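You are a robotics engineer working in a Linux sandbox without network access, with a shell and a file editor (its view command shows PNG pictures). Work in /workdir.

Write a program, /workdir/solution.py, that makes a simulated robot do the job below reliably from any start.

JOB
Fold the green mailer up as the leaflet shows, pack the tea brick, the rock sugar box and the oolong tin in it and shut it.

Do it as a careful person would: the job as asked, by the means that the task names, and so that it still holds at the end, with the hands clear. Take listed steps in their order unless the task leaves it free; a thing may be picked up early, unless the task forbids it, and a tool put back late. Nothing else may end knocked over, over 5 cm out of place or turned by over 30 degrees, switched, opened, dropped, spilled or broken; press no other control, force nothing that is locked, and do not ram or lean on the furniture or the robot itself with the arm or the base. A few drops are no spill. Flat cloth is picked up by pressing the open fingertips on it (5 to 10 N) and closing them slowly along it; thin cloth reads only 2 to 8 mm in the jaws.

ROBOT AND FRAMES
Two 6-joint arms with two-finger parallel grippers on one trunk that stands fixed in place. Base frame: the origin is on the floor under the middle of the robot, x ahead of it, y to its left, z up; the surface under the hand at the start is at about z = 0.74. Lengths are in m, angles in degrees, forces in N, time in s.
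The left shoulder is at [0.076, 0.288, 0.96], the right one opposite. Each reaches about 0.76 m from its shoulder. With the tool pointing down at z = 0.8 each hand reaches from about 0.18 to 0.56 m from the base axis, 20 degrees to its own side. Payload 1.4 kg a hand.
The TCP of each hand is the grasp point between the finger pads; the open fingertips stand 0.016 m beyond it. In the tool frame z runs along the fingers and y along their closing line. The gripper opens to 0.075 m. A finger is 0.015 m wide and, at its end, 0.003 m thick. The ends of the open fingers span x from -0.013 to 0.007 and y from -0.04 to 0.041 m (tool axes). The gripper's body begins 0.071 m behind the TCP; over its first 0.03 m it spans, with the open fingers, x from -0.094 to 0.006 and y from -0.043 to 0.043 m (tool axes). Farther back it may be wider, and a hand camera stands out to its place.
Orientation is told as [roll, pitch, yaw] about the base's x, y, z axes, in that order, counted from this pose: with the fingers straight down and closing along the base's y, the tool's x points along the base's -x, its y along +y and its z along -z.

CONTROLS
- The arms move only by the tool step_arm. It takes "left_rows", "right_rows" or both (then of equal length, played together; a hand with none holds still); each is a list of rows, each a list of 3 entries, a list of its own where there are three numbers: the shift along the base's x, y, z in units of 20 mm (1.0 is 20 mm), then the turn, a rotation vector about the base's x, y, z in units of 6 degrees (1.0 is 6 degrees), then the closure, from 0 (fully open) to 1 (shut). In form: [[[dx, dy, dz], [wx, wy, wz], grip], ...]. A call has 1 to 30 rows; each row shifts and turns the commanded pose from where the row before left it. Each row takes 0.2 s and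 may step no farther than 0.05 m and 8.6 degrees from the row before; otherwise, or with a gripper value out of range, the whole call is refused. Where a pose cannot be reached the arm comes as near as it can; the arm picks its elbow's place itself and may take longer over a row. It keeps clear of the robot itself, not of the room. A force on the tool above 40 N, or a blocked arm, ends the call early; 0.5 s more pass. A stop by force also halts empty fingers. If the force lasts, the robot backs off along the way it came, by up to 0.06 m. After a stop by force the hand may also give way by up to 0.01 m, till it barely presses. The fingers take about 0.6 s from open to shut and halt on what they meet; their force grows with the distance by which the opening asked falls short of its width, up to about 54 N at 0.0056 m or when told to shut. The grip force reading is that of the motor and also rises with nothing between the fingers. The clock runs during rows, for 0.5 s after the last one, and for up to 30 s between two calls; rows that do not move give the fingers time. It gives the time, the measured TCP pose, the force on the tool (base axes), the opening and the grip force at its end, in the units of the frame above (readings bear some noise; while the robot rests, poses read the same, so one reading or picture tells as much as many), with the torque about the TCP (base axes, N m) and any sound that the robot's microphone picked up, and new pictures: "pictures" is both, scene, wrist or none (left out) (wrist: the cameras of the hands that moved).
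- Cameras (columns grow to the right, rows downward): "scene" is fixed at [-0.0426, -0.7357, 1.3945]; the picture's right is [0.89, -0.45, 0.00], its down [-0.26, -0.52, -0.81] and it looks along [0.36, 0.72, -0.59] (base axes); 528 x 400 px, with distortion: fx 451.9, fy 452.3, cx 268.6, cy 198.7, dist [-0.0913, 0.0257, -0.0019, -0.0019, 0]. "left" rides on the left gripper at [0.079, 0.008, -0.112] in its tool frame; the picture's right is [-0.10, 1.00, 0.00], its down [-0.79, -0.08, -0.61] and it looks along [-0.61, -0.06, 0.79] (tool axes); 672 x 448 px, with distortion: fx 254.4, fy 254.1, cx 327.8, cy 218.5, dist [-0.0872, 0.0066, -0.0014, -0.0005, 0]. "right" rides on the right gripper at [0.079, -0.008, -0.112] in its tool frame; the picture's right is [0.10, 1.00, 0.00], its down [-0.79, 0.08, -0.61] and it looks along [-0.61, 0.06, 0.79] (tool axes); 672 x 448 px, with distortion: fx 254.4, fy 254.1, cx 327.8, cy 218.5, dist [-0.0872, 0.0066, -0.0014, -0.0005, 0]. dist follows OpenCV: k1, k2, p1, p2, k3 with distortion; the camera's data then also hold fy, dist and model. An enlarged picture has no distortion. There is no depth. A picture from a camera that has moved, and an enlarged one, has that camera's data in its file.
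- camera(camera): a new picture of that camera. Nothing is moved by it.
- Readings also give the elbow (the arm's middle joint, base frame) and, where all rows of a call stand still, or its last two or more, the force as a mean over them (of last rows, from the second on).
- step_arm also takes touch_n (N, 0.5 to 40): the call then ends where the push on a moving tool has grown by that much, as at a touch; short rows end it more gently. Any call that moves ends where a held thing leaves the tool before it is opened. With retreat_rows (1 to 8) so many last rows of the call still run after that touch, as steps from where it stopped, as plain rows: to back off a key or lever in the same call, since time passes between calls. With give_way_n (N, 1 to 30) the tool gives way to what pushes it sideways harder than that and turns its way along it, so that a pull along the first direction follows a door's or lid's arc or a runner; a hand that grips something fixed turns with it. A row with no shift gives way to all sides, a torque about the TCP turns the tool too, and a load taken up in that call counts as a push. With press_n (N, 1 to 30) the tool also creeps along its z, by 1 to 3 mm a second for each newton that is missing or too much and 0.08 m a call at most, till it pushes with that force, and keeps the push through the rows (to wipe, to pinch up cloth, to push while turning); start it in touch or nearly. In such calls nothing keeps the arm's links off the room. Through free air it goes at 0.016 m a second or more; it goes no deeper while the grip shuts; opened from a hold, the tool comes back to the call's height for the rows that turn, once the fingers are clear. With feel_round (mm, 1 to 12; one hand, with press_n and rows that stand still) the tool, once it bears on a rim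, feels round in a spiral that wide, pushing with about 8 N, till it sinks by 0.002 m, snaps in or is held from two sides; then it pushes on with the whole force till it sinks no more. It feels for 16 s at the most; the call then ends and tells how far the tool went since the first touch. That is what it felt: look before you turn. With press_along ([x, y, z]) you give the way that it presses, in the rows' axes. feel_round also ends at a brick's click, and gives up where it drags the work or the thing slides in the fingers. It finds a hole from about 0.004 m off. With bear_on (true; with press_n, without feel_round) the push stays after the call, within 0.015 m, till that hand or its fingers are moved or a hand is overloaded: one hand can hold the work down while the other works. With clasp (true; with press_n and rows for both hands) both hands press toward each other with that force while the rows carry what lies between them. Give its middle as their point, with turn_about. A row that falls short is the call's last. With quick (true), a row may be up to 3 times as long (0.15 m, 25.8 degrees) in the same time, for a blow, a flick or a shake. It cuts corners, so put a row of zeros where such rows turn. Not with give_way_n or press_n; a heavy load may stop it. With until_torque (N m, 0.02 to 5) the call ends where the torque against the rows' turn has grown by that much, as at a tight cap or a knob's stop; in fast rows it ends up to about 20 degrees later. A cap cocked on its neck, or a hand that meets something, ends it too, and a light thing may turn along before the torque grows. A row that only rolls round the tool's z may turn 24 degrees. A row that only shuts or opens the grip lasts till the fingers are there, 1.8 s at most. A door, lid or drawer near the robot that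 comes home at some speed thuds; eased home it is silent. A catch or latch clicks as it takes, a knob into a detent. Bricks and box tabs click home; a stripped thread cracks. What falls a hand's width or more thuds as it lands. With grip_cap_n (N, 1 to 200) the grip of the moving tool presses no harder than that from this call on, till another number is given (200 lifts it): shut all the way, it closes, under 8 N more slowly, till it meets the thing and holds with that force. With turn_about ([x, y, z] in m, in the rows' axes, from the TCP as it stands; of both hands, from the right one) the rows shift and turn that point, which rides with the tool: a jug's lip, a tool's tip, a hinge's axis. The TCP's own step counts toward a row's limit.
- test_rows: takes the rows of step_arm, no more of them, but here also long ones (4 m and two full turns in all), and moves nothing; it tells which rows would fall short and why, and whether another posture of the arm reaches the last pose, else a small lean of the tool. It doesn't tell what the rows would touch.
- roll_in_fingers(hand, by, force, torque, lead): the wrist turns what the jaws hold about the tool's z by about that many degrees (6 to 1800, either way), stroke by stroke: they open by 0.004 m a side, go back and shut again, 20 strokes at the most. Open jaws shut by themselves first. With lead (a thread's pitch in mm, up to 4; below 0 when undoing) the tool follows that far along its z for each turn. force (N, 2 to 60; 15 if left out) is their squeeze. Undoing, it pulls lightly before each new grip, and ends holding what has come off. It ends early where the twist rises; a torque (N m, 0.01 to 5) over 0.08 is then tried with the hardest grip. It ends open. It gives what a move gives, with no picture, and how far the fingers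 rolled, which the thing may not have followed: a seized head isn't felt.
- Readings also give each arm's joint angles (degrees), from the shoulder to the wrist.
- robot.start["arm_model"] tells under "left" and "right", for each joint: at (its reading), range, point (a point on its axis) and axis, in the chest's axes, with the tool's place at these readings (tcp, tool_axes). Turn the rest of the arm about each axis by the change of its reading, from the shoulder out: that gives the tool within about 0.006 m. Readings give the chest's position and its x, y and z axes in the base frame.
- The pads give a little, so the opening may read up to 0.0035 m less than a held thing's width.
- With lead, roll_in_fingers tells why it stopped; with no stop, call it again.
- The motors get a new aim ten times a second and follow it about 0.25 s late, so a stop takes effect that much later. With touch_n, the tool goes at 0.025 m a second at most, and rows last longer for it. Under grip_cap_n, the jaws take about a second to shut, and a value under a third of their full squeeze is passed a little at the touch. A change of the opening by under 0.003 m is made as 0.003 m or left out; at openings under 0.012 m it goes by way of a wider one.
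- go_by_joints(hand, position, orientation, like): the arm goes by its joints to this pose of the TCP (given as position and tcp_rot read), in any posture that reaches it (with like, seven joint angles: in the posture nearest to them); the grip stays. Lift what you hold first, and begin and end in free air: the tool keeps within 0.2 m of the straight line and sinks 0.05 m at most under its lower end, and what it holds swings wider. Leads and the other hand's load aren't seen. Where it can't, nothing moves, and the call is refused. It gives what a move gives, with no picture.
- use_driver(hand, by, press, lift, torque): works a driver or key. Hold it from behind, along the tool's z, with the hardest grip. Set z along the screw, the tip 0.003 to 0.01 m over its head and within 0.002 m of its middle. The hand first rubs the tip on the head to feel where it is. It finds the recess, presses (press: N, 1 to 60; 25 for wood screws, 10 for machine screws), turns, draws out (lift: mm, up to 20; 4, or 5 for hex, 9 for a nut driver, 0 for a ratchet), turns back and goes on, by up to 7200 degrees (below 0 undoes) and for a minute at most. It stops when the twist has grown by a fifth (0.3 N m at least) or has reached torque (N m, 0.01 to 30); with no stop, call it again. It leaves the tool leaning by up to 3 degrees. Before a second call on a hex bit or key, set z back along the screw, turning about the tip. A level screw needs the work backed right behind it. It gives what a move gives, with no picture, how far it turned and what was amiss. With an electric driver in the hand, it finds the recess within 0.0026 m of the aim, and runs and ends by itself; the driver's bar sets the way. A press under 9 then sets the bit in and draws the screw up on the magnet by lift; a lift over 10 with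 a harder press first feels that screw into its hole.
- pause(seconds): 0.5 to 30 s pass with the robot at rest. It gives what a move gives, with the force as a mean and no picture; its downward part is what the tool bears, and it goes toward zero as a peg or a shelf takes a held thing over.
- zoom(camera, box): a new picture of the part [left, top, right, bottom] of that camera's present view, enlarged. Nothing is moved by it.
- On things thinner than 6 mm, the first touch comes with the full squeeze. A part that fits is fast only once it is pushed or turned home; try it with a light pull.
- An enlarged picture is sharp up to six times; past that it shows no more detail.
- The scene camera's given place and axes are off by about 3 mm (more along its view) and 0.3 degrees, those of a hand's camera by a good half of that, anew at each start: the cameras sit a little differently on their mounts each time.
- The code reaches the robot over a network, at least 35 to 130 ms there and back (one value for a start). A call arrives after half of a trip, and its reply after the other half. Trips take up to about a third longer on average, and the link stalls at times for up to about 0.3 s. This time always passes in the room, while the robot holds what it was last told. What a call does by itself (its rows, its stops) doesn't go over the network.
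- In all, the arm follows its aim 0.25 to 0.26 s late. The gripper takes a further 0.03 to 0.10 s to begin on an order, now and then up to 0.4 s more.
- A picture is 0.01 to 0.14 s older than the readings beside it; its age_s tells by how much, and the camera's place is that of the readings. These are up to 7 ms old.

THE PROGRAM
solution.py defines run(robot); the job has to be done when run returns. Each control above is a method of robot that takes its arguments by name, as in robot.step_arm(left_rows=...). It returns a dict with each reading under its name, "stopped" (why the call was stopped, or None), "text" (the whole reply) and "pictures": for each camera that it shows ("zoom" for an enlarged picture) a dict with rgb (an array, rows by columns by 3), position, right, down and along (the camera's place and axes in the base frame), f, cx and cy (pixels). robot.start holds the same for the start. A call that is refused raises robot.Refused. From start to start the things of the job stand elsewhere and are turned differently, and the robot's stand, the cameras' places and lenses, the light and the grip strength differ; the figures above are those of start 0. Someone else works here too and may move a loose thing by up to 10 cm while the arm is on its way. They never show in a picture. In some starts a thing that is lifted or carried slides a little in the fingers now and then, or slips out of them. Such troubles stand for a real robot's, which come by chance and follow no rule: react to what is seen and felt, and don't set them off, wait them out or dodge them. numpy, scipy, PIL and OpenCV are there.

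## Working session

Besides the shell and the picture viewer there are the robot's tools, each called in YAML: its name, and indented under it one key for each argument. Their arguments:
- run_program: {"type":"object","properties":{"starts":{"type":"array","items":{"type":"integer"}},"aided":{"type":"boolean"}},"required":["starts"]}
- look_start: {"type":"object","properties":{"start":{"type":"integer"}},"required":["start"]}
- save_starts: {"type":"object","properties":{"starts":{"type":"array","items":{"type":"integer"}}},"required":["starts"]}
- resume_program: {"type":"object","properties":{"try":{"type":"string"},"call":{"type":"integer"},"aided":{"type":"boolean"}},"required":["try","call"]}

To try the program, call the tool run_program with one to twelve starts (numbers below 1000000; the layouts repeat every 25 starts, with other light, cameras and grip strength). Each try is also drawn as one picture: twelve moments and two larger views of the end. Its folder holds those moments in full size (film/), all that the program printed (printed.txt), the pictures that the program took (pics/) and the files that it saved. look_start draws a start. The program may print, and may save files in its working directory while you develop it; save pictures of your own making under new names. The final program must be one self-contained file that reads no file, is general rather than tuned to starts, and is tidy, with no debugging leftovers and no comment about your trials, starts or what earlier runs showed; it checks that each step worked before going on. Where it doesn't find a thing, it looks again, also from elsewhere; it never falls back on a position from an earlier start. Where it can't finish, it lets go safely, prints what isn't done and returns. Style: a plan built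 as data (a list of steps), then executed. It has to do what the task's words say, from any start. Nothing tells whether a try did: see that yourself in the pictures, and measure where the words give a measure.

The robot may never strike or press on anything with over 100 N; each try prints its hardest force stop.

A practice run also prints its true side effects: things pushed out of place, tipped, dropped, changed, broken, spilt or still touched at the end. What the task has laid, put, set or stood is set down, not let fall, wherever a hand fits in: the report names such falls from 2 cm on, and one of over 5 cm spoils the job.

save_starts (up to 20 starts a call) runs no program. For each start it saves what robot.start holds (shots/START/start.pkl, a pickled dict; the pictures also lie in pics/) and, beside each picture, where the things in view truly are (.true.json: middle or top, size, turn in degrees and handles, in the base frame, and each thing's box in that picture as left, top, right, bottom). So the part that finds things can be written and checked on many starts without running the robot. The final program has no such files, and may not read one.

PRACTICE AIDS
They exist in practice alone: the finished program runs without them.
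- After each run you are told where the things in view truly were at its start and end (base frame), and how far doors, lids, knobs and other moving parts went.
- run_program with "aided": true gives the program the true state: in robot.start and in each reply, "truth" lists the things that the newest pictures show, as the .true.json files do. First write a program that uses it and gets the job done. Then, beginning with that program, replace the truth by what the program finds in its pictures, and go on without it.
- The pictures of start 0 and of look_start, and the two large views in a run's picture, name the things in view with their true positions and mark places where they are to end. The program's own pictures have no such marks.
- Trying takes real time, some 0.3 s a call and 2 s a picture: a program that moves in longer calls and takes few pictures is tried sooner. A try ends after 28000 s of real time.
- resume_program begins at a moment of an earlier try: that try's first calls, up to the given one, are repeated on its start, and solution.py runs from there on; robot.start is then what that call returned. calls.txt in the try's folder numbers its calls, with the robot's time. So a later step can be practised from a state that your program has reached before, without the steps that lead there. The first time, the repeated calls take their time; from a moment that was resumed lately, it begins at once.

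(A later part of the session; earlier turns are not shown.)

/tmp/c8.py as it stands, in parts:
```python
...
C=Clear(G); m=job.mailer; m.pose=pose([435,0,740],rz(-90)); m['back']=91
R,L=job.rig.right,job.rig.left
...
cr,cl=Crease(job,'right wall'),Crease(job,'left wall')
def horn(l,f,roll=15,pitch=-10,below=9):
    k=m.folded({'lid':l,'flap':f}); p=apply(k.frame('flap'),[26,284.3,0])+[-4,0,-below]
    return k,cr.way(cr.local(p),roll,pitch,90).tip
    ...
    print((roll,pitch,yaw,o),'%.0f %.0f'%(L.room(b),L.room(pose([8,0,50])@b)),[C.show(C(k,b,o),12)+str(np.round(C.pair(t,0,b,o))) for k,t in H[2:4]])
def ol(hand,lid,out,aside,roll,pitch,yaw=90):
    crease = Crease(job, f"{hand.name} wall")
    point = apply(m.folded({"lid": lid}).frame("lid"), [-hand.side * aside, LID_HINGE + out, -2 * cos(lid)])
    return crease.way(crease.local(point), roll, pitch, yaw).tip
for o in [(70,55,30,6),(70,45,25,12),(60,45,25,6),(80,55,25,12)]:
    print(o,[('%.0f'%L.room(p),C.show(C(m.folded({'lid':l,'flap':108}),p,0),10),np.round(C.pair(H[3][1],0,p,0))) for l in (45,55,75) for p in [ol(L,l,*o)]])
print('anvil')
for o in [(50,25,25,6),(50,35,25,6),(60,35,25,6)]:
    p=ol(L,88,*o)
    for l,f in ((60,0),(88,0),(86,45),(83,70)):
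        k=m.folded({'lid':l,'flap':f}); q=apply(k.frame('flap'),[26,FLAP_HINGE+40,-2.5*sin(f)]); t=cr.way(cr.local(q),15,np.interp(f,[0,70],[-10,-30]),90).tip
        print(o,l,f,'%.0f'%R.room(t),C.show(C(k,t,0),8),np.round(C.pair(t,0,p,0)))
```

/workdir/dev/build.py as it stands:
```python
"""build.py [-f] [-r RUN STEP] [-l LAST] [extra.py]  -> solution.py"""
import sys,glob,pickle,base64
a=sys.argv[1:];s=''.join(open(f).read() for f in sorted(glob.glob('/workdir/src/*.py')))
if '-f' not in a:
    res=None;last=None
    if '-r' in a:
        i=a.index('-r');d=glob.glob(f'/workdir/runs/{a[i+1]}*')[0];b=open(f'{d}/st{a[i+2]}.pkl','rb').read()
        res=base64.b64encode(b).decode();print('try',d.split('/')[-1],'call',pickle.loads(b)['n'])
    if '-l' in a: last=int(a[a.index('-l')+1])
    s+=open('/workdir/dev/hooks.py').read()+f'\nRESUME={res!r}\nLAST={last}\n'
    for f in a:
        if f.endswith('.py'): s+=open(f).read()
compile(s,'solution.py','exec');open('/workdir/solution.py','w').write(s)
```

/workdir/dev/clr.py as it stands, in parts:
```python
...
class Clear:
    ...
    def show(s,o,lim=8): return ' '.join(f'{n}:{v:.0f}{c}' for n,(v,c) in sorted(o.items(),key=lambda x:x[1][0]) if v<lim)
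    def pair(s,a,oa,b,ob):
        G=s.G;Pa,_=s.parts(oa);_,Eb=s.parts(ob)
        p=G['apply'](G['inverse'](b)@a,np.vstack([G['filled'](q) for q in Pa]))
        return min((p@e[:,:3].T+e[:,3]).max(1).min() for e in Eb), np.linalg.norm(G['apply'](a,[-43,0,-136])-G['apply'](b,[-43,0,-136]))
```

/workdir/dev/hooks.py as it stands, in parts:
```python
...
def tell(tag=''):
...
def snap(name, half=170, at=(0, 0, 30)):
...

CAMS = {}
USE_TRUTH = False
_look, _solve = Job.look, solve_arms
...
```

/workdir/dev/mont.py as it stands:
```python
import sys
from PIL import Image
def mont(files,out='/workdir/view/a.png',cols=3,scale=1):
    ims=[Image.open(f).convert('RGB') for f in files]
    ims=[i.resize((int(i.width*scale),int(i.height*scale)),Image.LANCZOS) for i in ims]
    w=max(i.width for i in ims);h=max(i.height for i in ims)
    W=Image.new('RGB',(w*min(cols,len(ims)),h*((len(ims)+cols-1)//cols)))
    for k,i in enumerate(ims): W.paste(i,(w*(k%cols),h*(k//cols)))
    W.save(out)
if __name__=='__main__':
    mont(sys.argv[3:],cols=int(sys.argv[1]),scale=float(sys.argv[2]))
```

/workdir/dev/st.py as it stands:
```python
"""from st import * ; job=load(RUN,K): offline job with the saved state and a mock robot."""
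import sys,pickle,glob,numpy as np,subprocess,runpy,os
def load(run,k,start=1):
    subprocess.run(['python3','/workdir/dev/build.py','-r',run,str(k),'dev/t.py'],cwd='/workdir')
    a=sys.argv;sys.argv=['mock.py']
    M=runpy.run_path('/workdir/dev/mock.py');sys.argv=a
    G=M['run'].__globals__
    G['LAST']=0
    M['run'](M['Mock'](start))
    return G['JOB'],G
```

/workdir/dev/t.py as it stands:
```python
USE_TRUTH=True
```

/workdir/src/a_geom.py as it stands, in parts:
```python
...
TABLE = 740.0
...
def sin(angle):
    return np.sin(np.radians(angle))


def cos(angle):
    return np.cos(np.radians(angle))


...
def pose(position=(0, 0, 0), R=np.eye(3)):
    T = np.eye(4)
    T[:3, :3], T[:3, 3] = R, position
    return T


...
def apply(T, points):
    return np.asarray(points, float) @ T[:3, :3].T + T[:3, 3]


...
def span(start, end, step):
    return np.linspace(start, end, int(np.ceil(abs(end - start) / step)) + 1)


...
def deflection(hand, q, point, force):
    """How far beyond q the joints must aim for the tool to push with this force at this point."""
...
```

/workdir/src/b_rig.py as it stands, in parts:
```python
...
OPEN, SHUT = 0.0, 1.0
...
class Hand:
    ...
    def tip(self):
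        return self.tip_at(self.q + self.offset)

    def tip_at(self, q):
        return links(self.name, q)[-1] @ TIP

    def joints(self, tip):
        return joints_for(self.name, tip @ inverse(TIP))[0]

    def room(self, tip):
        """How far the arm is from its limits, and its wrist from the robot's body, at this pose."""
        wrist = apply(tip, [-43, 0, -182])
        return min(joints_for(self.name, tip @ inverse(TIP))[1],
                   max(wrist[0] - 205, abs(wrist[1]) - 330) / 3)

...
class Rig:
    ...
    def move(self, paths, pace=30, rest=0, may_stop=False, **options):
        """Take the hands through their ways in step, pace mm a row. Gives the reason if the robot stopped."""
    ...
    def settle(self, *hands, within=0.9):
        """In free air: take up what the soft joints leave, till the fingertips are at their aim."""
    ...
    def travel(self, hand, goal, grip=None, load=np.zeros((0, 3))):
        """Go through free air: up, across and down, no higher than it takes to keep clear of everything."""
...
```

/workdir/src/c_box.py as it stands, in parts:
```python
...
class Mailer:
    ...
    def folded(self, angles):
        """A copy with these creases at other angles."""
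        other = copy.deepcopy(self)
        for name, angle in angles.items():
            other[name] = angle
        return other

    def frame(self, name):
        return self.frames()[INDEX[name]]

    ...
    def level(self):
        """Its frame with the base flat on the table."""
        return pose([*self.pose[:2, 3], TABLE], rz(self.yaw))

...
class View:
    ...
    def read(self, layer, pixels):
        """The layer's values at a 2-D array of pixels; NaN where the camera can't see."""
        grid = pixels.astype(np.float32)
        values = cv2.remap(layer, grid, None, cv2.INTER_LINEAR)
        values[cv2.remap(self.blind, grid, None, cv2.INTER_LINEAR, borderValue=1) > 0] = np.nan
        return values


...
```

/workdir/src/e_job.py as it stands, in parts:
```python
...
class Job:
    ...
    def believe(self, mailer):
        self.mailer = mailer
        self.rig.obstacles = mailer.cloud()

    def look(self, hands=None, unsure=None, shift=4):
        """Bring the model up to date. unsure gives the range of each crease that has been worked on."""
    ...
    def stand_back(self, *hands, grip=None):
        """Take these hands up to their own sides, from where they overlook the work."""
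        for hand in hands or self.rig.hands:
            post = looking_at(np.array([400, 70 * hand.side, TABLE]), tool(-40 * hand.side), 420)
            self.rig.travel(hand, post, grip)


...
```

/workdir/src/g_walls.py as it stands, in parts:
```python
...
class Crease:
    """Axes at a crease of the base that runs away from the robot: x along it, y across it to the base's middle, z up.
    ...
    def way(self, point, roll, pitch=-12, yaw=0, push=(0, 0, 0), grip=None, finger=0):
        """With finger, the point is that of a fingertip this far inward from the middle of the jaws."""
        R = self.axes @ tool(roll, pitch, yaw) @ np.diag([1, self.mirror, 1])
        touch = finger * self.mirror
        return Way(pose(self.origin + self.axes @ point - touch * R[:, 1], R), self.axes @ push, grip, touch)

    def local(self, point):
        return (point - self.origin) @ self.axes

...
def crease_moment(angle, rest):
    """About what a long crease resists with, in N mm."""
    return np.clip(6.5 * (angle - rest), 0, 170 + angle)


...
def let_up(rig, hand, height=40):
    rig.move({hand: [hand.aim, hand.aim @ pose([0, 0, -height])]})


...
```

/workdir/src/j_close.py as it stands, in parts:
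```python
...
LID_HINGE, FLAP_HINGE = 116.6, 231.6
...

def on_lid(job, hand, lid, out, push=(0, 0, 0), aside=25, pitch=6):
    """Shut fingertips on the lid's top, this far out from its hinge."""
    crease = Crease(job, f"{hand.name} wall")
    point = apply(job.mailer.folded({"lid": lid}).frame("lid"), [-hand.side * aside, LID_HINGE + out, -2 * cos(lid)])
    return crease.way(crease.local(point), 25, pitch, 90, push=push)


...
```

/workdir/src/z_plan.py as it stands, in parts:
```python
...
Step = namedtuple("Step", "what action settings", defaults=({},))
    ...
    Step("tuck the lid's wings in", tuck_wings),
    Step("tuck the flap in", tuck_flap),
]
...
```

```bash
cd /workdir && python3 - <<'EOF'
s=open('/tmp/c8.py').read()
s=s[:s.index("H=[horn")]+'''
def ol(hand,lid,out,aside,roll,pitch,yaw=90):
    crease = Crease(job, f"{hand.name} wall")
    point = apply(m.folded({"lid": lid}).frame("lid"), [-hand.side * aside, LID_HINGE + out, -2 * cos(lid)])
    return crease.way(crease.local(point), roll, pitch, yaw).tip
for hr,hp in ((15,-10),(22,-13)):
  H=[horn(55,113,hr,hp),horn(55,113,hr,hp,below=19)]
  print([C.show(C(k,t,0),15) for k,t in H])
  for roll,pitch in [(25,0),(25,-5),(32,0),(32,-4),(40,0)]:
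    p=apply(m.level(),[26,60+5,46]); b=cl.way(cl.local(p),roll,pitch,90).tip
    print((roll,pitch),'%.0f %.0f'%(L.room(b),L.room(pose([12,0,50])@b)),[C.show(C(k,b,0),12)+str(np.round(C.pair(t,0,b,0))) for k,t in H])
  for o in [(55,55,32,8),(55,60,32,12),(65,60,35,10),(50,50,30,12)]:
    print(o,[('%.0f'%L.room(p),C.show(C(m.folded({'lid':l,'flap':108}),p,0),10),np.round(C.pair(H[1][1],0,p,0))) for l in (45,55,75) for p in [ol(L,l,*o)]])
'''
open('/tmp/c9.py','w').write(s)
EOF
python3 /tmp/c9.py 2>&1 | tail -40
```

```text
try 048_start1 call 438
['flap:1f front:2f lid:7F', 'front:-2f flap:0f lid:6F']
(25, 0) 11 1 ['back:-0f lid:0f[ 48. 143.]', 'back:-0f lid:0f[ 48. 142.]']
(25, -5) 20 10 ['back:-2f lid:-1f[ 36. 131.]', 'back:-2f lid:-1f[ 36. 131.]']
(32, 0) 20 9 ['back:-1f lid:-0f[ 48. 146.]', 'back:-1f lid:-0f[ 48. 145.]']
(32, -4) 27 17 ['back:-2f lid:-2f[ 38. 137.]', 'back:-2f lid:-2f[ 38. 136.]']
(40, 0) 29 19 ['back:-1f lid:-1f[ 48. 152.]', 'back:-1f lid:-1f[ 48. 150.]']
(55, 55, 32, 8) [('31', 'lid:-1f', array([ 25., 165.])), ('34', 'lid:-1f', array([ 18., 158.])), ('38', 'lid:-2f', array([  4., 149.]))]
(55, 60, 32, 12) [('23', 'lid:-1f', array([ 32., 174.])), ('25', 'lid:-1f', array([ 24., 167.])), ('31', 'lid:-2f', array([  9., 158.]))]
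(65, 60, 35, 10) [('29', 'lid:-1f', array([ 32., 172.])), ('32', 'lid:-1f', array([ 26., 165.])), ('38', 'lid:-2f', array([ 11., 155.]))]
(50, 50, 30, 12) [('21', 'lid:-1f', array([ 25., 167.])), ('24', 'lid:-1f', array([ 20., 160.])), ('29', 'lid:-2f', array([ 12., 152.]))]
['flap:2f front:2f lid:10F', 'front:-2f flap:2f lid:8P']
(25, 0) 11 1 ['back:-0f lid:0f[ 53. 152.]', 'back:-0f lid:0f[ 53. 151.]']
(25, -5) 20 10 ['back:-2f lid:-1f[ 41. 141.]', 'back:-2f lid:-1f[ 41. 140.]']
(32, 0) 20 9 ['back:-1f lid:-0f[ 53. 157.]', 'back:-1f lid:-0f[ 53. 156.]']
(32, -4) 27 17 ['back:-2f lid:-2f[ 43. 148.]', 'back:-2f lid:-2f[ 43. 147.]']
(40, 0) 29 19 ['back:-1f lid:-1f[ 53. 164.]', 'back:-1f lid:-1f[ 53. 163.]']
(55, 55, 32, 8) [('31', 'lid:-1f', array([ 28., 181.])), ('34', 'lid:-1f', array([ 21., 175.])), ('38', 'lid:-2f', array([  9., 166.]))]
(55, 60, 32, 12) [('23', 'lid:-1f', array([ 36., 190.])), ('25', 'lid:-1f', array([ 28., 184.])), ('31', 'lid:-2f', array([ 14., 175.]))]
(65, 60, 35, 10) [('29', 'lid:-1f', array([ 38., 189.])), ('32', 'lid:-1f', array([ 30., 182.])), ('38', 'lid:-2f', array([ 15., 172.]))]
(50, 50, 30, 12) [('21', 'lid:-1f', array([ 30., 182.])), ('24', 'lid:-1f', array([ 26., 177.])), ('29', 'lid:-2f', array([ 14., 168.]))]
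```

```bash
cd /workdir && python3 - <<'EOF'
s=open('src/j_close.py').read()
s=s[:s.index("def on_lid")]+'''def lid_point(mailer, hand, lid, out, aside):
    return apply(mailer.folded({"lid": lid}).frame("lid"), [-hand.side * aside, LID_HINGE + out, -2 * cos(lid)])


def on_lid(job, hand, lid, out, push=(0, 0, 0), aside=25, roll=25, pitch=6):
    """Shut fingertips on the lid's top, this far out from its hinge."""
    crease = Crease(job, f"{hand.name} wall")
    return crease.way(crease.local(lid_point(job.mailer, hand, lid, out, aside)), roll, pitch, 90, push=push)


FLAP_ASIDE, FLAP_EDGE = 26, 284.3


def bend_flap(job, attempt):
    """Hold the lid down and fold its flap over the front wall."""
    rig, crease = job.rig, Crease(job, "right wall")
    hand, helper, start, rest = crease.hand, crease.helper, job.mailer["lid"], job.mailer["flap"]

    def pushed(flap, share=1, lid=None):
        frame = job.mailer.folded({"lid": lid or np.interp(flap, [30, 50, 72], [88, 86, 82]), "flap": flap}).frame("flap")
        point = apply(frame, [FLAP_ASIDE, FLAP_HINGE + 40, -2.5 * sin(flap)])
        force = share * (crease_moment(flap, rest) + max(0, 3 * (flap - 40))) / 40 * frame[:3, 2]
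        return crease.way(crease.local(point), 15, np.interp(flap, [0, 70], [-10, -30]), 90, push=force @ crease.axes)

    def held(lid, weight, brace=0):
        return on_lid(job, helper, lid, 35, (-brace, 0, -weight))

    rig.travel(helper, held(start - 25, 0).tip, SHUT)
    rig.move({helper: [held(start, 0), held(88, 14)]}, pace=8, rest=1)
    tell('held')
    rig.travel(hand, pushed(rest - 10, lid=start).tip, SHUT)
    ways = [pushed(flap) for flap in span(rest - 10, 68, 6)]
    rig.move({hand: ways, helper: [held(88, 14, 0.5 * way.push[0]) for way in ways]}, pace=8, rest=2)
    tell('peak %s' % (hand.tip - hand.aim)[:3, 3]); snap('anvil')
    rig.move({hand: [pushed(flap, 0.3) for flap in span(68, 0, 10)] + [pushed(0, lid=55)], helper: held(88, 14)}, pace=12)
    rig.move({helper: [held(88, 0), held(50, 0), pose([0, 0, 30]) @ held(50, 0).tip]}, pace=10)
    job.believe(job.mailer.folded({"lid": 68, "flap": 30}))
    job.stand_back()
    job.look(unsure={"lid": (45, 90), "flap": (0, 60)}, shift=8)


def tuck_flap(job, attempt):
    """Push the flap's edge in over the front wall, and shut the lid with the fingertips as a shoehorn."""
    rig, crease, mailer = job.rig, Crease(job, "right wall"), job.mailer
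    hand, helper, rest = crease.hand, crease.helper, mailer["flap"]
    behind, hinge = Crease(job, "left wall"), apply(mailer.frame("lid"), [FLAP_ASIDE, LID_HINGE, 0])

    def edge(lid, flap):
        return apply(mailer.folded({"lid": lid, "flap": flap}).frame("flap"), [FLAP_ASIDE, FLAP_EDGE, 0])

    def horn(point, force=0, press=0):
        along = (hinge - point) / np.linalg.norm(hinge - point)
        return crease.way(crease.local(point) - [2.5, 0, 9], 18, -10, 90, push=force * along @ crease.axes - [0, 0, press])

    def stop(force=0, off=(0, 0, 0)):
        point = behind.local(apply(mailer.level(), [FLAP_ASIDE, 65.5, 46])) + off
        return behind.way(point, 34, 0, 90, push=(-force, 0, 0))

    rig.travel(helper, stop(off=(12, 0, 8)).tip, SHUT)
    rig.settle(helper)
    first, last = edge(mailer["lid"], rest), edge(55, 114)
    rig.travel(hand, pose([-22, 0, 0]) @ horn(first).tip, SHUT)
    rig.settle(hand)
    rig.move({hand: horn(first), helper: stop()}, pace=8)
    tell('touch'); snap('touch')
    flaps = span(rest, 114, 5)
    lids = np.interp(flaps, [rest, 100, 114], [mailer["lid"], 56, 55])
    forces = [crease_moment(flap, rest) / np.interp(flap, [0, 30, 60, 90], [5, 19, 35, 48]) for flap in flaps]
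    for part in (slice(0, 7), slice(7, None)):
        rig.move({hand: [horn(edge(lid, flap), force) for lid, flap, force in zip(lids[part], flaps[part], forces[part])],
                  helper: [stop(0.9 * force) for force in forces[part]]}, pace=8)
        tell('push %s %s' % ((hand.tip - hand.aim)[:3, 3], (helper.tip - helper.aim)[:3, 3]))
    rig.move({hand: horn(last, 9), helper: stop(8.5)}, rest=2)
    tell('stop %s %s' % ((hand.tip - hand.aim)[:3, 3], (helper.tip - helper.aim)[:3, 3])); snap('past')
    low = np.array([*last[:2], TABLE + 62])
    rig.move({hand: horn(low, 9, 3)}, pace=4, rest=2)
    tell('hook %s %s' % ((hand.tip - hand.aim)[:3, 3], (helper.tip - helper.aim)[:3, 3]))
    rig.move({hand: horn(low, 0, 1), helper: [stop(), stop(off=(12, 0, 8))]}, pace=4, rest=1)
    tell('relaxed %s' % (hand.tip - hand.aim)[:3, 3]); snap('in')

    def pressed(lid, force=0):
        return on_lid(job, helper, lid, 58, (-0.3 * force * cos(lid), 0, -force), 55, 33, 10)

    job.believe(mailer.folded({"lid": 55, "flap": 110}))
    rig.travel(helper, pressed(35).tip)
    rig.move({helper: [pressed(54), pressed(62, 8), pressed(72, 10)]}, pace=6, rest=2)
    tell('pressed %s %s' % ((hand.tip - hand.aim)[:3, 3], (helper.tip - helper.aim)[:3, 3])); snap('pressed')
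    rig.move({hand: [hand.aim, hand.aim @ pose([0, 0, -14]), pose([-50, 0, 30]) @ hand.aim]}, pace=6)
    tell('out')
    rig.move({helper: [pressed(90, 16)]}, pace=6, rest=2)
    tell('shut')
    let_up(rig, helper)
    job.believe(mailer.folded({"lid": 90, "flap": 90}))
    job.stand_back()
    snap('end')
    job.look(unsure={"lid": (50, 92)}, shift=10)


'''
open('src/j_close.py','w').write(s)
s=open('src/z_plan.py').read()
s=s.replace('''    Step("tuck the flap in"''','''    Step("bend the flap", bend_flap),
    Step("tuck the flap in"''')
open('src/z_plan.py','w').write(s)
EOF
python3 dev/build.py -r 051 19 dev/t.py
```

```text
try 051_start1 call 485
```

resume_program:
  try: "051_start1"
  call: 485
  aided: true

```text
start 1: the program ran to its end; ended at 1221 s after 42 calls; force stops 0; side effects: gift lid is still touched; picture: runs/052_start1/film.png
truly, at the start (base frame, m): green mailer middle [0.44, -0.079, 0.741], turned 1.0 degrees; tea brick middle [0.369, -0.382, 0.749], turned -7.0 degrees; green mailer inside top [0.44, -0.075, 0.743], turned 1.0 degrees; rock sugar box middle [0.478, -0.285, 0.75], turned -161.0 degrees; oolong tin middle [0.355, 0.316, 0.75], turned 75.0 degrees; green mailer left front ear middle [0.32, -0.167, 0.741], turned to -0.0 degrees (shut 90.0, open 0.0); green mailer left back ear middle [0.318, 0.006, 0.741], turned to 0.0 degrees (shut 90.0, open 0.0); green mailer left lid wing middle [0.33, 0.096, 0.741], turned to 0.0 degrees (shut 90.0, open 0.0); green mailer front wall middle [0.441, -0.167, 0.741], turned to 0.0 degrees (shut 90.0, open 0.0); green mailer left outer wall middle [0.313, -0.08, 0.741], turned to -0.0 degrees (shut 90.0, open 0.0); green mailer left wall top middle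 [0.28, -0.081, 0.741], turned to 0.0 degrees (shut 90.0, open 0.0); green mailer left inner wall middle [0.249, -0.081, 0.741], turned to 0.0 degrees (shut 90.0, open 0.0); green mailer back wall middle [0.439, 0.009, 0.741], turned to -0.0 degrees (shut 90.0, open 0.0); green mailer lid middle [0.438, 0.096, 0.741], turned to -0.0 degrees (shut 90.0, open 0.0); green mailer tuck flap middle [0.437, 0.178, 0.741], turned to -0.0 degrees (shut 90.0, open 0.0); green mailer right front ear middle [0.562, -0.164, 0.741], turned to -0.0 degrees (shut 90.0, open 0.0)
truly, at the end (base frame, m): green mailer middle [0.489, 0.005, 0.741], turned -86.0 degrees; tea brick middle [0.369, -0.382, 0.749], turned -7.0 degrees; rock sugar box middle [0.478, -0.285, 0.75], turned -161.0 degrees; oolong tin middle [0.355, 0.316, 0.75], turned 75.0 degrees; green mailer lid middle [0.489, 0.005, 0.801], turned to 86.9 degrees (shut 90.0, open 0.0); green mailer tuck flap middle [0.412, 0.0, 0.787], turned to 39.1 degrees (shut 90.0, open 0.0); green mailer front wall middle [0.431, 0.001, 0.77], turned to 91.3 degrees (shut 90.0, open 0.0); green mailer right wall top middle [0.495, -0.09, 0.799], turned to 92.8 degrees (shut 90.0, open 0.0); green mailer right lid wing middle [0.493, -0.082, 0.78], turned to 88.8 degrees (shut 90.0, open 0.0); green mailer right inner wall middle [0.495, -0.086, 0.771], turned to 86.5 degrees (shut 90.0, open 0.0); green mailer right front ear middle [0.463, -0.092, 0.769], turned to 89.5 degrees (shut 90.0, open 0.0); green mailer right outer wall middle [0.495, -0.093, 0.771], turned to 89.5 degrees (shut 90.0, open 0.0); green mailer back wall middle [0.547, 0.009, 0.771], turned to 91.3 degrees (shut 90.0, open 0.0); green mailer left lid wing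 middle [0.482, 0.092, 0.78], turned to 88.8 degrees (shut 90.0, open 0.0); green mailer left wall top middle [0.483, 0.1, 0.8], turned to 86.8 degrees (shut 90.0, open 0.0); green mailer left inner wall middle [0.483, 0.096, 0.771], turned to 92.5 degrees (shut 90.0, open 0.0)
truly, parts that move: green mailer left front ear turns from 90 (shut) to 0 (open) degrees: -0 at the start, -0 to -0 on the way, -0 at the end; green mailer left back ear turns from 90 (shut) to 0 (open) degrees: 0 at the start, 0 to 0 on the way, 0 at the end; green mailer left lid wing turns from 90 (shut) to 0 (open) degrees: 0 at the start, 0 to 97.8 on the way, 88.8 at the end; green mailer front wall turns from 90 (shut) to 0 (open) degrees: 0 at the start, 0 to 91.4 on the way, 91.3 at the end; green mailer left outer wall turns from 90 (shut) to 0 (open) degrees: -0 at the start, -0 to 89.5 on the way, 89.5 at the end; green mailer left wall top turns from 90 (shut) to 0 (open) degrees: 0 at the start, 0 to 86.8 on the way, 86.8 at the end; green mailer left inner wall turns from 90 (shut) to 0 (open) degrees: 0 at the start, 0 to 92.5 on the way, 92.5 at the end; green mailer back wall turns from 90 (shut) to 0 (open) degrees: -0 at the start, -0 to 91.4 on the way, 91.3 at the end
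#489 held T@430.0,6.0,-88.0 t0 fr=90 ba=91 li=88 LFE=90 LBE=90 LW=90 LT=87 LI=92 LG=89 RFE=90 RBE=90 RW=90 RT=93 RI=86 RG=89 ~LFE,LBE,RFE,RBE,RW
#491 peak [-3.5 -5.7  1.8] T@430.0,6.0,-88.0 t0 fr=91 ba=91 li=86 fl=50 LFE=90 LBE=90 LW=90 LT=87 LI=92 LG=89 RFE=90 RBE=90 RW=90 RT=93 RI=86 RG=89 ~LFE,LBE,RFE,RBE,RW
#502 look s534 m0.10 d [-7.3 -8.3] -0.6 li:69/69 fl:22/23 LFE:86/90 LBE:86/90 RFE:83/90 RBE:84/90
#502 [19] bend the flap (1s) @421.7,-3.3,-88.6 fr=91 ba=91 li=69 fl=23 LFE=90 LBE=90 LW=90 LT=87 LI=92 LG=88 RFE=90 RBE=90 RW=90 RT=93 RI=86 RG=88 | T@429.0,5.0,-88.0 t0 fr=91 ba=91 li=69 fl=23 LFE=90 LBE=90 LW=90 LT=87 LI=92 LG=88 RFE=90 RBE=90 RW=90 RT=93 RI=86 RG=88 ~LFE,LBE,RFE,RBE
#511 touch T@429.0,5.0,-88.0 t0 fr=91 ba=91 li=69 fl=23 LFE=90 LBE=90 LW=90 LT=87 LI=92 LG=88 RFE=90 RBE=90 RW=90 RT=93 RI=86 RG=88 ~LFE,LBE,RFE,RBE
#513 push [ 2.3 -2.5 -1.2] [-3.1  1.7 -2.3] T@431.0,5.0,-87.0 t0 fr=91 ba=91 li=68 fl=42 LFE=90 LBE=90 LW=90 LT=87 LI=92 LG=88 RFE=90 RBE=90 RW=90 RT=93 RI=86 RG=88 ~LFE,LBE,LI,RFE,RBE
  #514 right hand out of reach, approached as far as the arm can: row 12 (row 12: the arm would meet the other arm; s
tuck the flap in: the arm stopped: row 12 (row 12: the arm would meet the other arm; short by 0.005 m and 0.0 degrees)
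#523 touch T@502.0,13.0,-83.0 t0 fr=91 ba=91 li=87 fl=39 LFE=90 LBE=90 LW=90 LT=87 LI=92 LG=89 RFE=90 RBE=90 RW=90 RT=93 RI=86 RG=89 ~LFE,LBE,LI,RFE,RBE
#525 push [58.2 10.6 21.4] [-33.4 -16.   20.8] T@489.0,5.0,-86.0 t0 fr=91 ba=91 li=87 fl=39 LFE=90 LBE=90 LW=90 LT=87 LI=92 LG=89 RFE=90 RBE=90 RW=90 RT=93 RI=86 RG=89 ~LFE,LBE,RFE,RBE
  #526 right hand out of reach, approached as far as the arm can: row 13 (row 13: the arm would meet the other arm; s
tuck the flap in: the arm stopped: row 13 (row 13: the arm would meet the other arm; short by 0.005 m and 0.0 degrees)
  #527 left hand out of reach, approached as far as the arm can: row 1 (row 1: the arm would meet the other arm; shor
tuck the flap in: the arm stopped: row 1 (row 1: the arm would meet the other arm; short by 0.036 m and 2.0 degrees)
#527 [20] tuck the flap in (1s) @421.7,-3.3,-88.6 fr=91 ba=91 li=69 fl=23 LFE=90 LBE=90 LW=90 LT=87 LI=92 LG=88 RFE=90 RBE=90 RW=90 RT=93 RI=86 RG=88 | T@489.0,5.0,-86.0 t0 fr=91 ba=91 li=87 fl=39 LFE=90 LBE=90 LW=90 LT=87 LI=92 LG=89 RFE=90 RBE=90 RW=90 RT=93 RI=86 RG=89 ~LFE,LBE,RFE,RBE
FAILED at 20 tuck the flap in
```

```bash
cd /workdir && grep -h "other arm" runs/052_start1/calls.txt runs/052_start1/printed.txt | head -3; cat > /tmp/c10.py <<'EOF'
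import sys; sys.path.insert(0,'/workdir/dev')
from st import *; from clr import *
job,G=load('052',20); globals().update({k:v for k,v in G.items() if not k.startswith('__')})
C=Clear(G); m=job.mailer
R,L=job.rig.right,job.rig.left
cr,cl=Crease(job,'right wall'),Crease(job,'left wall')
def cmd(h,w):
    q=h.joints(w.tip); return h.tip_at(q-h.offset+deflection(h.name,q,w.tip[:3,3],w.push))
def horn(l,f,F,roll,pitch=-10,below=9):
    k=m.folded({'lid':l,'flap':f}); p=apply(k.frame('flap'),[26,284.3,0])+[-2.5,0,-below]
    return k,cr.way(cr.local(p),roll,pitch,90,push=(F,0,0))
def stop(F,roll,pitch=0,yaw=90):
    return cl.way(cl.local(apply(m.level(),[26,65.5,46])),roll,pitch,yaw,push=(-F,0,0))
print(R.offset,L.offset)
for hr,br,F in [(18,34,5.5),(18,34,0),(30,45,8),(35,50,8),(35,55,8),(25,60,8),(30,60,8),(40,60,8)]:
    k,a=horn(55,112,F,hr); b=stop(0.9*F,br); A,B=cmd(R,a),cmd(L,b)
    print(hr,br,F,np.round(C.pair(A,0,B,0)),np.round(np.linalg.norm((A-B)[:3,3])),'%.0f %.0f'%(R.room(A),L.room(B)),C.show(C(k,a.tip,0),9),'|',C.show(C(k,b.tip,0),9))
EOF
python3 /tmp/c10.py 2>&1 | tail -40
```

```text
  #514 right hand out of reach, approached as far as the arm can: row 12 (row 12: the arm would meet the other arm; s
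tuck the flap in: the arm stopped: row 12 (row 12: the arm would meet the other arm; short by 0.005 m and 0.0 degrees)
  #526 right hand out of reach, approached as far as the arm can: row 13 (row 13: the arm would meet the other arm; s
try 052_start1 call 502
[-1.   0.4  0.1  2.5 -0.2 -2.5] [ 1.2 -0.2  0.4  0.7  1.5  4.2]
18 34 5.5 [  3. 124.] 70.0 48 29 flap:-0f front:1f lid:7F | back:-1f lid:0f
18 34 0 [ 51. 155.] 126.0 44 28 flap:-0f front:1f lid:7F | back:-1f lid:0f
30 45 8 [ -4. 145.] 74.0 51 43 flap:-1f front:1f lid:6F | back:-1f lid:-1f
35 50 8 [ -2. 162.] 75.0 51 39 flap:-1f front:1f lid:5P right wing:8P | back:-2f lid:-1f
35 55 8 [  3. 172.] 75.0 51 35 flap:-1f front:1f lid:5P right wing:8P | back:-2f lid:-2f
25 60 8 [  4. 168.] 72.0 51 30 flap:-0f front:1f lid:6F | lid:-3f back:-3f left wall:5C left top:7C left wing:7C
30 60 8 [  5. 175.] 74.0 51 30 flap:-1f front:1f lid:6F | lid:-3f back:-3f left wall:5C left top:7C left wing:7C
40 60 8 [  6. 190.] 75.0 51 30 flap:-1f front:1f lid:3P right wing:6P | lid:-3f back:-3f left wall:5C left top:7C left wing:7C
```

```bash
cd /workdir && python3 - <<'EOF'
s=open('/tmp/c10.py').read()
s=s[:s.index("print(R.offset")]+'''
for hr,hp,br,bp,by,F in [(25,-12,50,8,90,8),(25,-12,50,14,90,8),(25,-16,55,10,90,8),(30,-14,45,10,90,8),(18,-10,40,0,-90,8),(18,-10,25,0,-90,8),(18,-10,30,-5,-90,8),(18,-10,45,0,-70,8)]:
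    k,a=horn(55,112,F,hr,hp); b=stop(0.9*F,br,bp,by); A,B=cmd(R,a),cmd(L,b)
    print(hr,hp,br,bp,by,np.round(C.pair(A,0,B,0)),'%.0f %.0f %.0f'%(R.room(A),L.room(B),L.room(pose([12,0,30])@b.tip)),C.show(C(k,a.tip,0),9),'|',C.show(C(k,b.tip,0),9))
'''
open('/tmp/c11.py','w').write(s)
EOF
python3 /tmp/c11.py 2>&1 | tail -40
```

```text
try 052_start1 call 502
25 -12 50 8 90 [  8. 162.] 48 30 22 flap:-0f front:1f lid:9F | back:1f lid:2f
25 -12 50 14 90 [ 16. 172.] 48 16 7 flap:-0f front:1f lid:9F | back:3f lid:5f
25 -16 55 10 90 [ 17. 181.] 44 29 22 flap:1f front:1f | back:2f lid:3f
30 -14 45 10 90 [  9. 167.] 46 21 12 flap:0f front:1f | back:2f lid:3f
18 -10 40 0 -90 [  5. 186.] 50 4 -2 flap:-0f front:1f lid:7F | lid:-12F left wing:-10P back:-9F left inner:-8F left back ear:-5F left wall:-5P left top:-3P
18 -10 25 0 -90 [ -2. 155.] 50 4 -2 flap:-0f front:1f lid:7F | back:-2f lid:-1f left wing:3P
18 -10 30 -5 -90 [ -9. 160.] 50 1 -4 flap:-0f front:1f lid:7F | lid:-8F left wing:-7F back:-4f left inner:1F left top:2F left wall:6F left back ear:6F
18 -10 45 0 -70 [ -3. 202.] 50 23 18 flap:-0f front:1f lid:7F | left wall:-11P back:-9P left top:-9P left back ear:-7P left inner:-7P lid:-6P left wing:-6P
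```

```bash
cd /workdir && python3 - <<'EOF'
s=open('src/j_close.py').read()
s=s.replace("[2.5, 0, 9], 18, -10, 90","[2.5, 0, 9], 25, -14, 90").replace("[FLAP_ASIDE, 65.5, 46]","[FLAP_ASIDE, 63.5, 48]").replace("behind.way(point, 34, 0, 90","behind.way(point, 55, 12, 90")
s=s.replace("horn(last, 9), helper: stop(8.5)","horn(last, 8), helper: stop(7)").replace("horn(low, 9, 3)","horn(low, 8, 3)")
open('src/j_close.py','w').write(s)
s=open('dev/hooks.py').read()
s=s.replace("CAMS = {}","CAMS = {}\nTRIES = 1")
open('dev/hooks.py','w').write(s)
EOF
python3 dev/build.py -r 052 20 dev/t.py
```

```text
try 052_start1 call 502
```

resume_program:
  try: "052_start1"
  call: 502
  aided: true

```text
start 1: the program ran to its end; ended at 1231 s after 30 calls; force stops 0; side effects: none; picture: runs/053_start1/film.png
truly, at the start (base frame, m): green mailer middle [0.44, -0.079, 0.741], turned 1.0 degrees; tea brick middle [0.369, -0.382, 0.749], turned -7.0 degrees; green mailer inside top [0.44, -0.075, 0.743], turned 1.0 degrees; rock sugar box middle [0.478, -0.285, 0.75], turned -161.0 degrees; oolong tin middle [0.355, 0.316, 0.75], turned 75.0 degrees; green mailer left front ear middle [0.32, -0.167, 0.741], turned to -0.0 degrees (shut 90.0, open 0.0); green mailer left back ear middle [0.318, 0.006, 0.741], turned to 0.0 degrees (shut 90.0, open 0.0); green mailer left lid wing middle [0.33, 0.096, 0.741], turned to 0.0 degrees (shut 90.0, open 0.0); green mailer front wall middle [0.441, -0.167, 0.741], turned to 0.0 degrees (shut 90.0, open 0.0); green mailer left outer wall middle [0.313, -0.08, 0.741], turned to -0.0 degrees (shut 90.0, open 0.0); green mailer left wall top middle [0.28, -0.081, 0.741], turned to 0.0 degrees (shut 90.0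, open 0.0); green mailer left inner wall middle [0.249, -0.081, 0.741], turned to 0.0 degrees (shut 90.0, open 0.0); green mailer back wall middle [0.439, 0.009, 0.741], turned to -0.0 degrees (shut 90.0, open 0.0); green mailer lid middle [0.438, 0.096, 0.741], turned to -0.0 degrees (shut 90.0, open 0.0); green mailer tuck flap middle [0.437, 0.178, 0.741], turned to -0.0 degrees (shut 90.0, open 0.0); green mailer right front ear middle [0.562, -0.164, 0.741], turned to -0.0 degrees (shut 90.0, open 0.0)
truly, at the end (base frame, m): green mailer middle [0.456, 0.013, 0.741], turned -80.0 degrees; tea brick middle [0.369, -0.382, 0.749], turned -7.0 degrees; green mailer inside top [0.46, 0.013, 0.743], turned -80.0 degrees; rock sugar box middle [0.478, -0.285, 0.75], turned -161.0 degrees; oolong tin middle [0.355, 0.316, 0.75], turned 75.0 degrees; green mailer left wall top middle [0.439, 0.106, 0.8], turned to 86.8 degrees (shut 90.0, open 0.0); green mailer left lid wing middle [0.436, 0.098, 0.799], turned to 88.4 degrees (shut 90.0, open 0.0); green mailer left outer wall middle [0.439, 0.11, 0.771], turned to 89.5 degrees (shut 90.0, open 0.0); green mailer right wall top middle [0.473, -0.081, 0.799], turned to 92.8 degrees (shut 90.0, open 0.0); green mailer right lid wing middle [0.467, -0.075, 0.799], turned to 88.3 degrees (shut 90.0, open 0.0); green mailer right outer wall middle [0.474, -0.084, 0.771], turned to 89.5 degrees (shut 90.0, open 0.0); green mailer tuck flap middle [0.384, 0.0, 0.827], turned to 45.0 degrees (shut 90.0, open 0.0); green mailer lid middle [0.46, 0.013, 0.819], turned to 69.1 degrees (shut 90.0, open 0.0); green mailer front wall middle [0.399, 0.002, 0.77], turned to 91.1 degrees (shut 90.0, open 0.0); green mailer back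 wall middle [0.514, 0.023, 0.771], turned to 91.3 degrees (shut 90.0, open 0.0)
truly, parts that move: green mailer left front ear turns from 90 (shut) to 0 (open) degrees: -0 at the start, -0 to -0 on the way, -0 at the end; green mailer left back ear turns from 90 (shut) to 0 (open) degrees: 0 at the start, 0 to 0 on the way, 0 at the end; green mailer left lid wing turns from 90 (shut) to 0 (open) degrees: 0 at the start, 0 to 88.8 on the way, 88.4 at the end; green mailer front wall turns from 90 (shut) to 0 (open) degrees: 0 at the start, 0 to 91.4 on the way, 91.1 at the end; green mailer left outer wall turns from 90 (shut) to 0 (open) degrees: -0 at the start, -0 to 89.5 on the way, 89.5 at the end; green mailer left wall top turns from 90 (shut) to 0 (open) degrees: 0 at the start, 0 to 86.8 on the way, 86.8 at the end; green mailer left inner wall turns from 90 (shut) to 0 (open) degrees: 0 at the start, 0 to 92.5 on the way, 92.5 at the end; green mailer back wall turns from 90 (shut) to 0 (open) degrees: -0 at the start, -0 to 91.3 on the way, 91.3 at the end
#511 touch T@429.0,5.0,-88.0 t0 fr=91 ba=91 li=69 fl=23 LFE=90 LBE=90 LW=90 LT=87 LI=92 LG=88 RFE=90 RBE=90 RW=90 RT=93 RI=86 RG=88 ~
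#514 push [ 5.7 -1.   0.5] [-2.4 -0.3 -1.1] T@432.0,5.0,-88.0 t2 fr=91 ba=91 li=69 fl=42 LFE=90 LBE=90 LW=90 LT=87 LI=92 LG=88 RFE=90 RBE=90 RW=90 RT=93 RI=86 RG=88 ~LFE,LBE,LI,RFE,RBE
#515 push [-0.4 -1.7 -2.1] [ 0.1  1.2 -0.4] T@433.0,6.0,-87.0 t2 fr=91 ba=91 li=61 fl=101 LFE=90 LBE=90 LW=90 LT=87 LI=92 LG=88 RFE=90 RBE=90 RW=90 RT=93 RI=86 RG=88 ~LFE,LBE,LI,RFE,RBE
#516 stop [ 1.1 -2.1 -1.6] [0.2 0.6 0.1] T@434.0,5.0,-87.0 t2 fr=91 ba=91 li=61 fl=101 LFE=90 LBE=90 LW=90 LT=87 LI=92 LG=88 RFE=90 RBE=90 RW=90 RT=93 RI=86 RG=88 ~LFE,LBE,LI,RFE,RBE
#518 hook [ 0.4 -4.7  0.4] [0.2 0.6 0.1] T@436.0,4.0,-86.0 t0 fr=91 ba=91 li=61 fl=102 LFE=90 LBE=90 LW=90 LT=87 LI=92 LG=88 RFE=90 RBE=90 RW=90 RT=93 RI=86 RG=88 ~LFE,LBE,LI,RFE,RBE
#519 relaxed [-9.5 -5.4 -4.5] T@449.0,3.0,-86.0 t0 fr=91 ba=91 li=64 fl=77 LFE=90 LBE=90 LW=90 LT=87 LI=92 LG=88 RFE=90 RBE=90 RW=90 RT=93 RI=86 RG=88 ~LFE,LBE,LI,RFE,RBE
#522 pressed [-8.5 -6.5 -4.8] [-2.   8.5 -9.5] T@456.0,13.0,-80.0 t0 fr=91 ba=91 li=86 fl=50 LFE=90 LBE=90 LW=90 LT=87 LI=92 LG=89 RFE=90 RBE=90 RW=90 RT=93 RI=86 RG=89 ~LFE,LBE,LI,RFE,RBE
#524 out T@456.0,13.0,-80.0 t0 fr=91 ba=91 li=86 fl=50 LFE=90 LBE=90 LW=90 LT=87 LI=92 LG=89 RFE=90 RBE=90 RW=90 RT=93 RI=86 RG=89 ~LFE,LBE,RBE,RW
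#525 shut T@456.0,13.0,-80.0 t0 fr=91 ba=91 li=87 fl=40 LFE=90 LBE=90 LW=90 LT=87 LI=92 LG=89 RFE=90 RBE=90 RW=90 RT=93 RI=86 RG=89 ~LFE,LBE,RBE,RW
#532 look s396 m0.29 d [ -8.7 -10.5] -0.6 li:69/69 fl:91/45
#532 [20] tuck the flap in (1s) @447.3,2.5,-80.6 fr=91 ba=91 li=69 fl=45 LFE=90 LBE=90 LW=90 LT=87 LI=92 LG=88 RFE=90 RBE=90 RW=90 RT=93 RI=86 RG=88 | T@456.0,13.0,-80.0 t0 fr=91 ba=91 li=69 fl=45 LFE=90 LBE=90 LW=90 LT=87 LI=92 LG=88 RFE=90 RBE=90 RW=90 RT=93 RI=86 RG=88 ~LFE,LBE,LI,RFE,RBE,RI
```

```bash
cd /workdir && python3 dev/mont.py 2 1 runs/053_start1/{touch,past,in,pressed}.png
```

```text
(no output)
```

View /workdir/view/a.png

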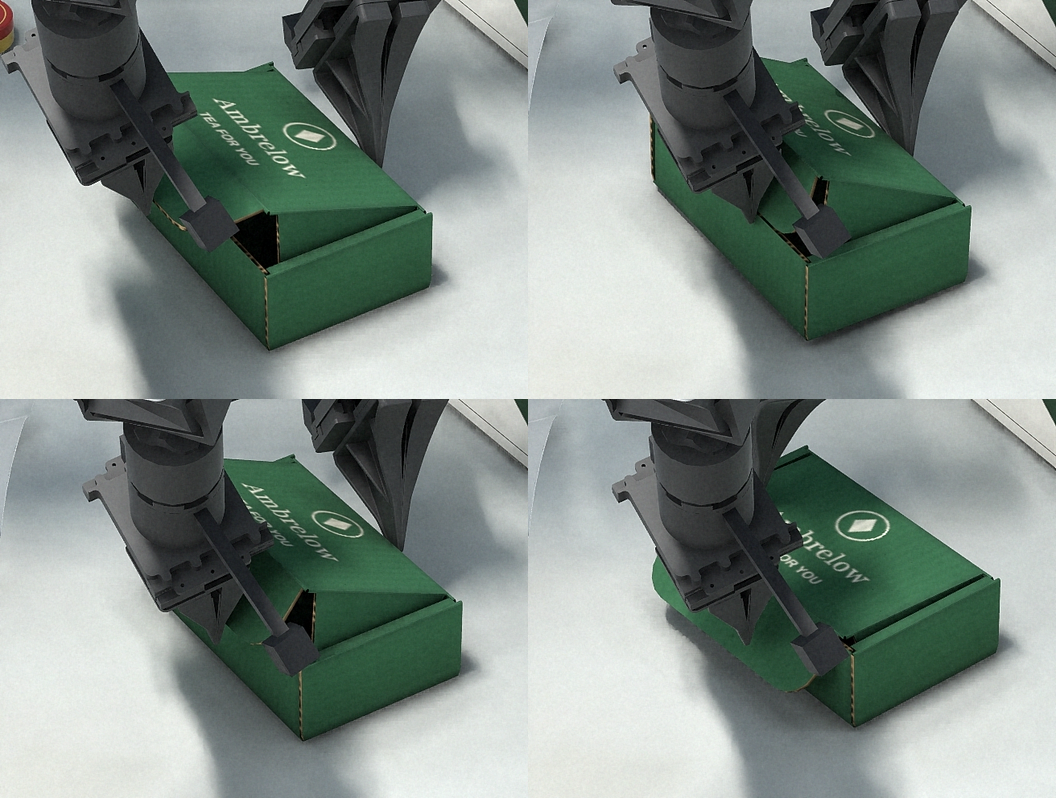

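```bash
cd /workdir
ls shots/0 shots/0/pics; python3 - <<'EOF'
import json,glob
f=sorted(glob.glob('/workdir/shots/0/**/*scene*.true.json',recursive=True))[0]
t=json.load(open(f)); t=t['things'] if isinstance(t,dict) else t
for x in t:
    if 'mailer ' not in x['name']: print(x)
EOF
python3 dev/mont.py 4 0.75 $(for k in 0 2 4 5 7 8 10 12 14 17 21 23; do ls shots/$k/pics/*scene.png; done)
```

```text
shots/0:
pics
start.pkl

shots/0/pics:
000_left.json
000_left.png
000_left.true.json
000_right.json
000_right.png
000_right.true.json
000_scene.json
000_scene.png
000_scene.true.json
{'name': 'green mailer', 'centre': [0.4, -0.02, 0.741], 'size': [0.196, 0.118, 0.003], 'yaw': -37.0, 'tilt': 0, 'foot_top_z': [0.74, 0.743], 'box': [255, 192, 344, 232]}
{'name': 'tea brick', 'centre': [0.267, -0.202, 0.749], 'size': [0.07, 0.045, 0.018], 'yaw': -67.0, 'tilt': 0, 'foot_top_z': [0.74, 0.758], 'box': [267, 260, 309, 295]}
{'name': 'rock sugar box', 'centre': [0.354, -0.346, 0.75], 'size': [0.066, 0.042, 0.02], 'yaw': 63.0, 'tilt': 0, 'foot_top_z': [0.74, 0.76], 'box': [354, 295, 385, 331]}
{'name': 'oolong tin', 'centre': [0.271, 0.373, 0.75], 'size': [0.053, 0.053, 0.021], 'yaw': -1.0, 'tilt': 0, 'foot_top_z': [0.74, 0.761]}
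```

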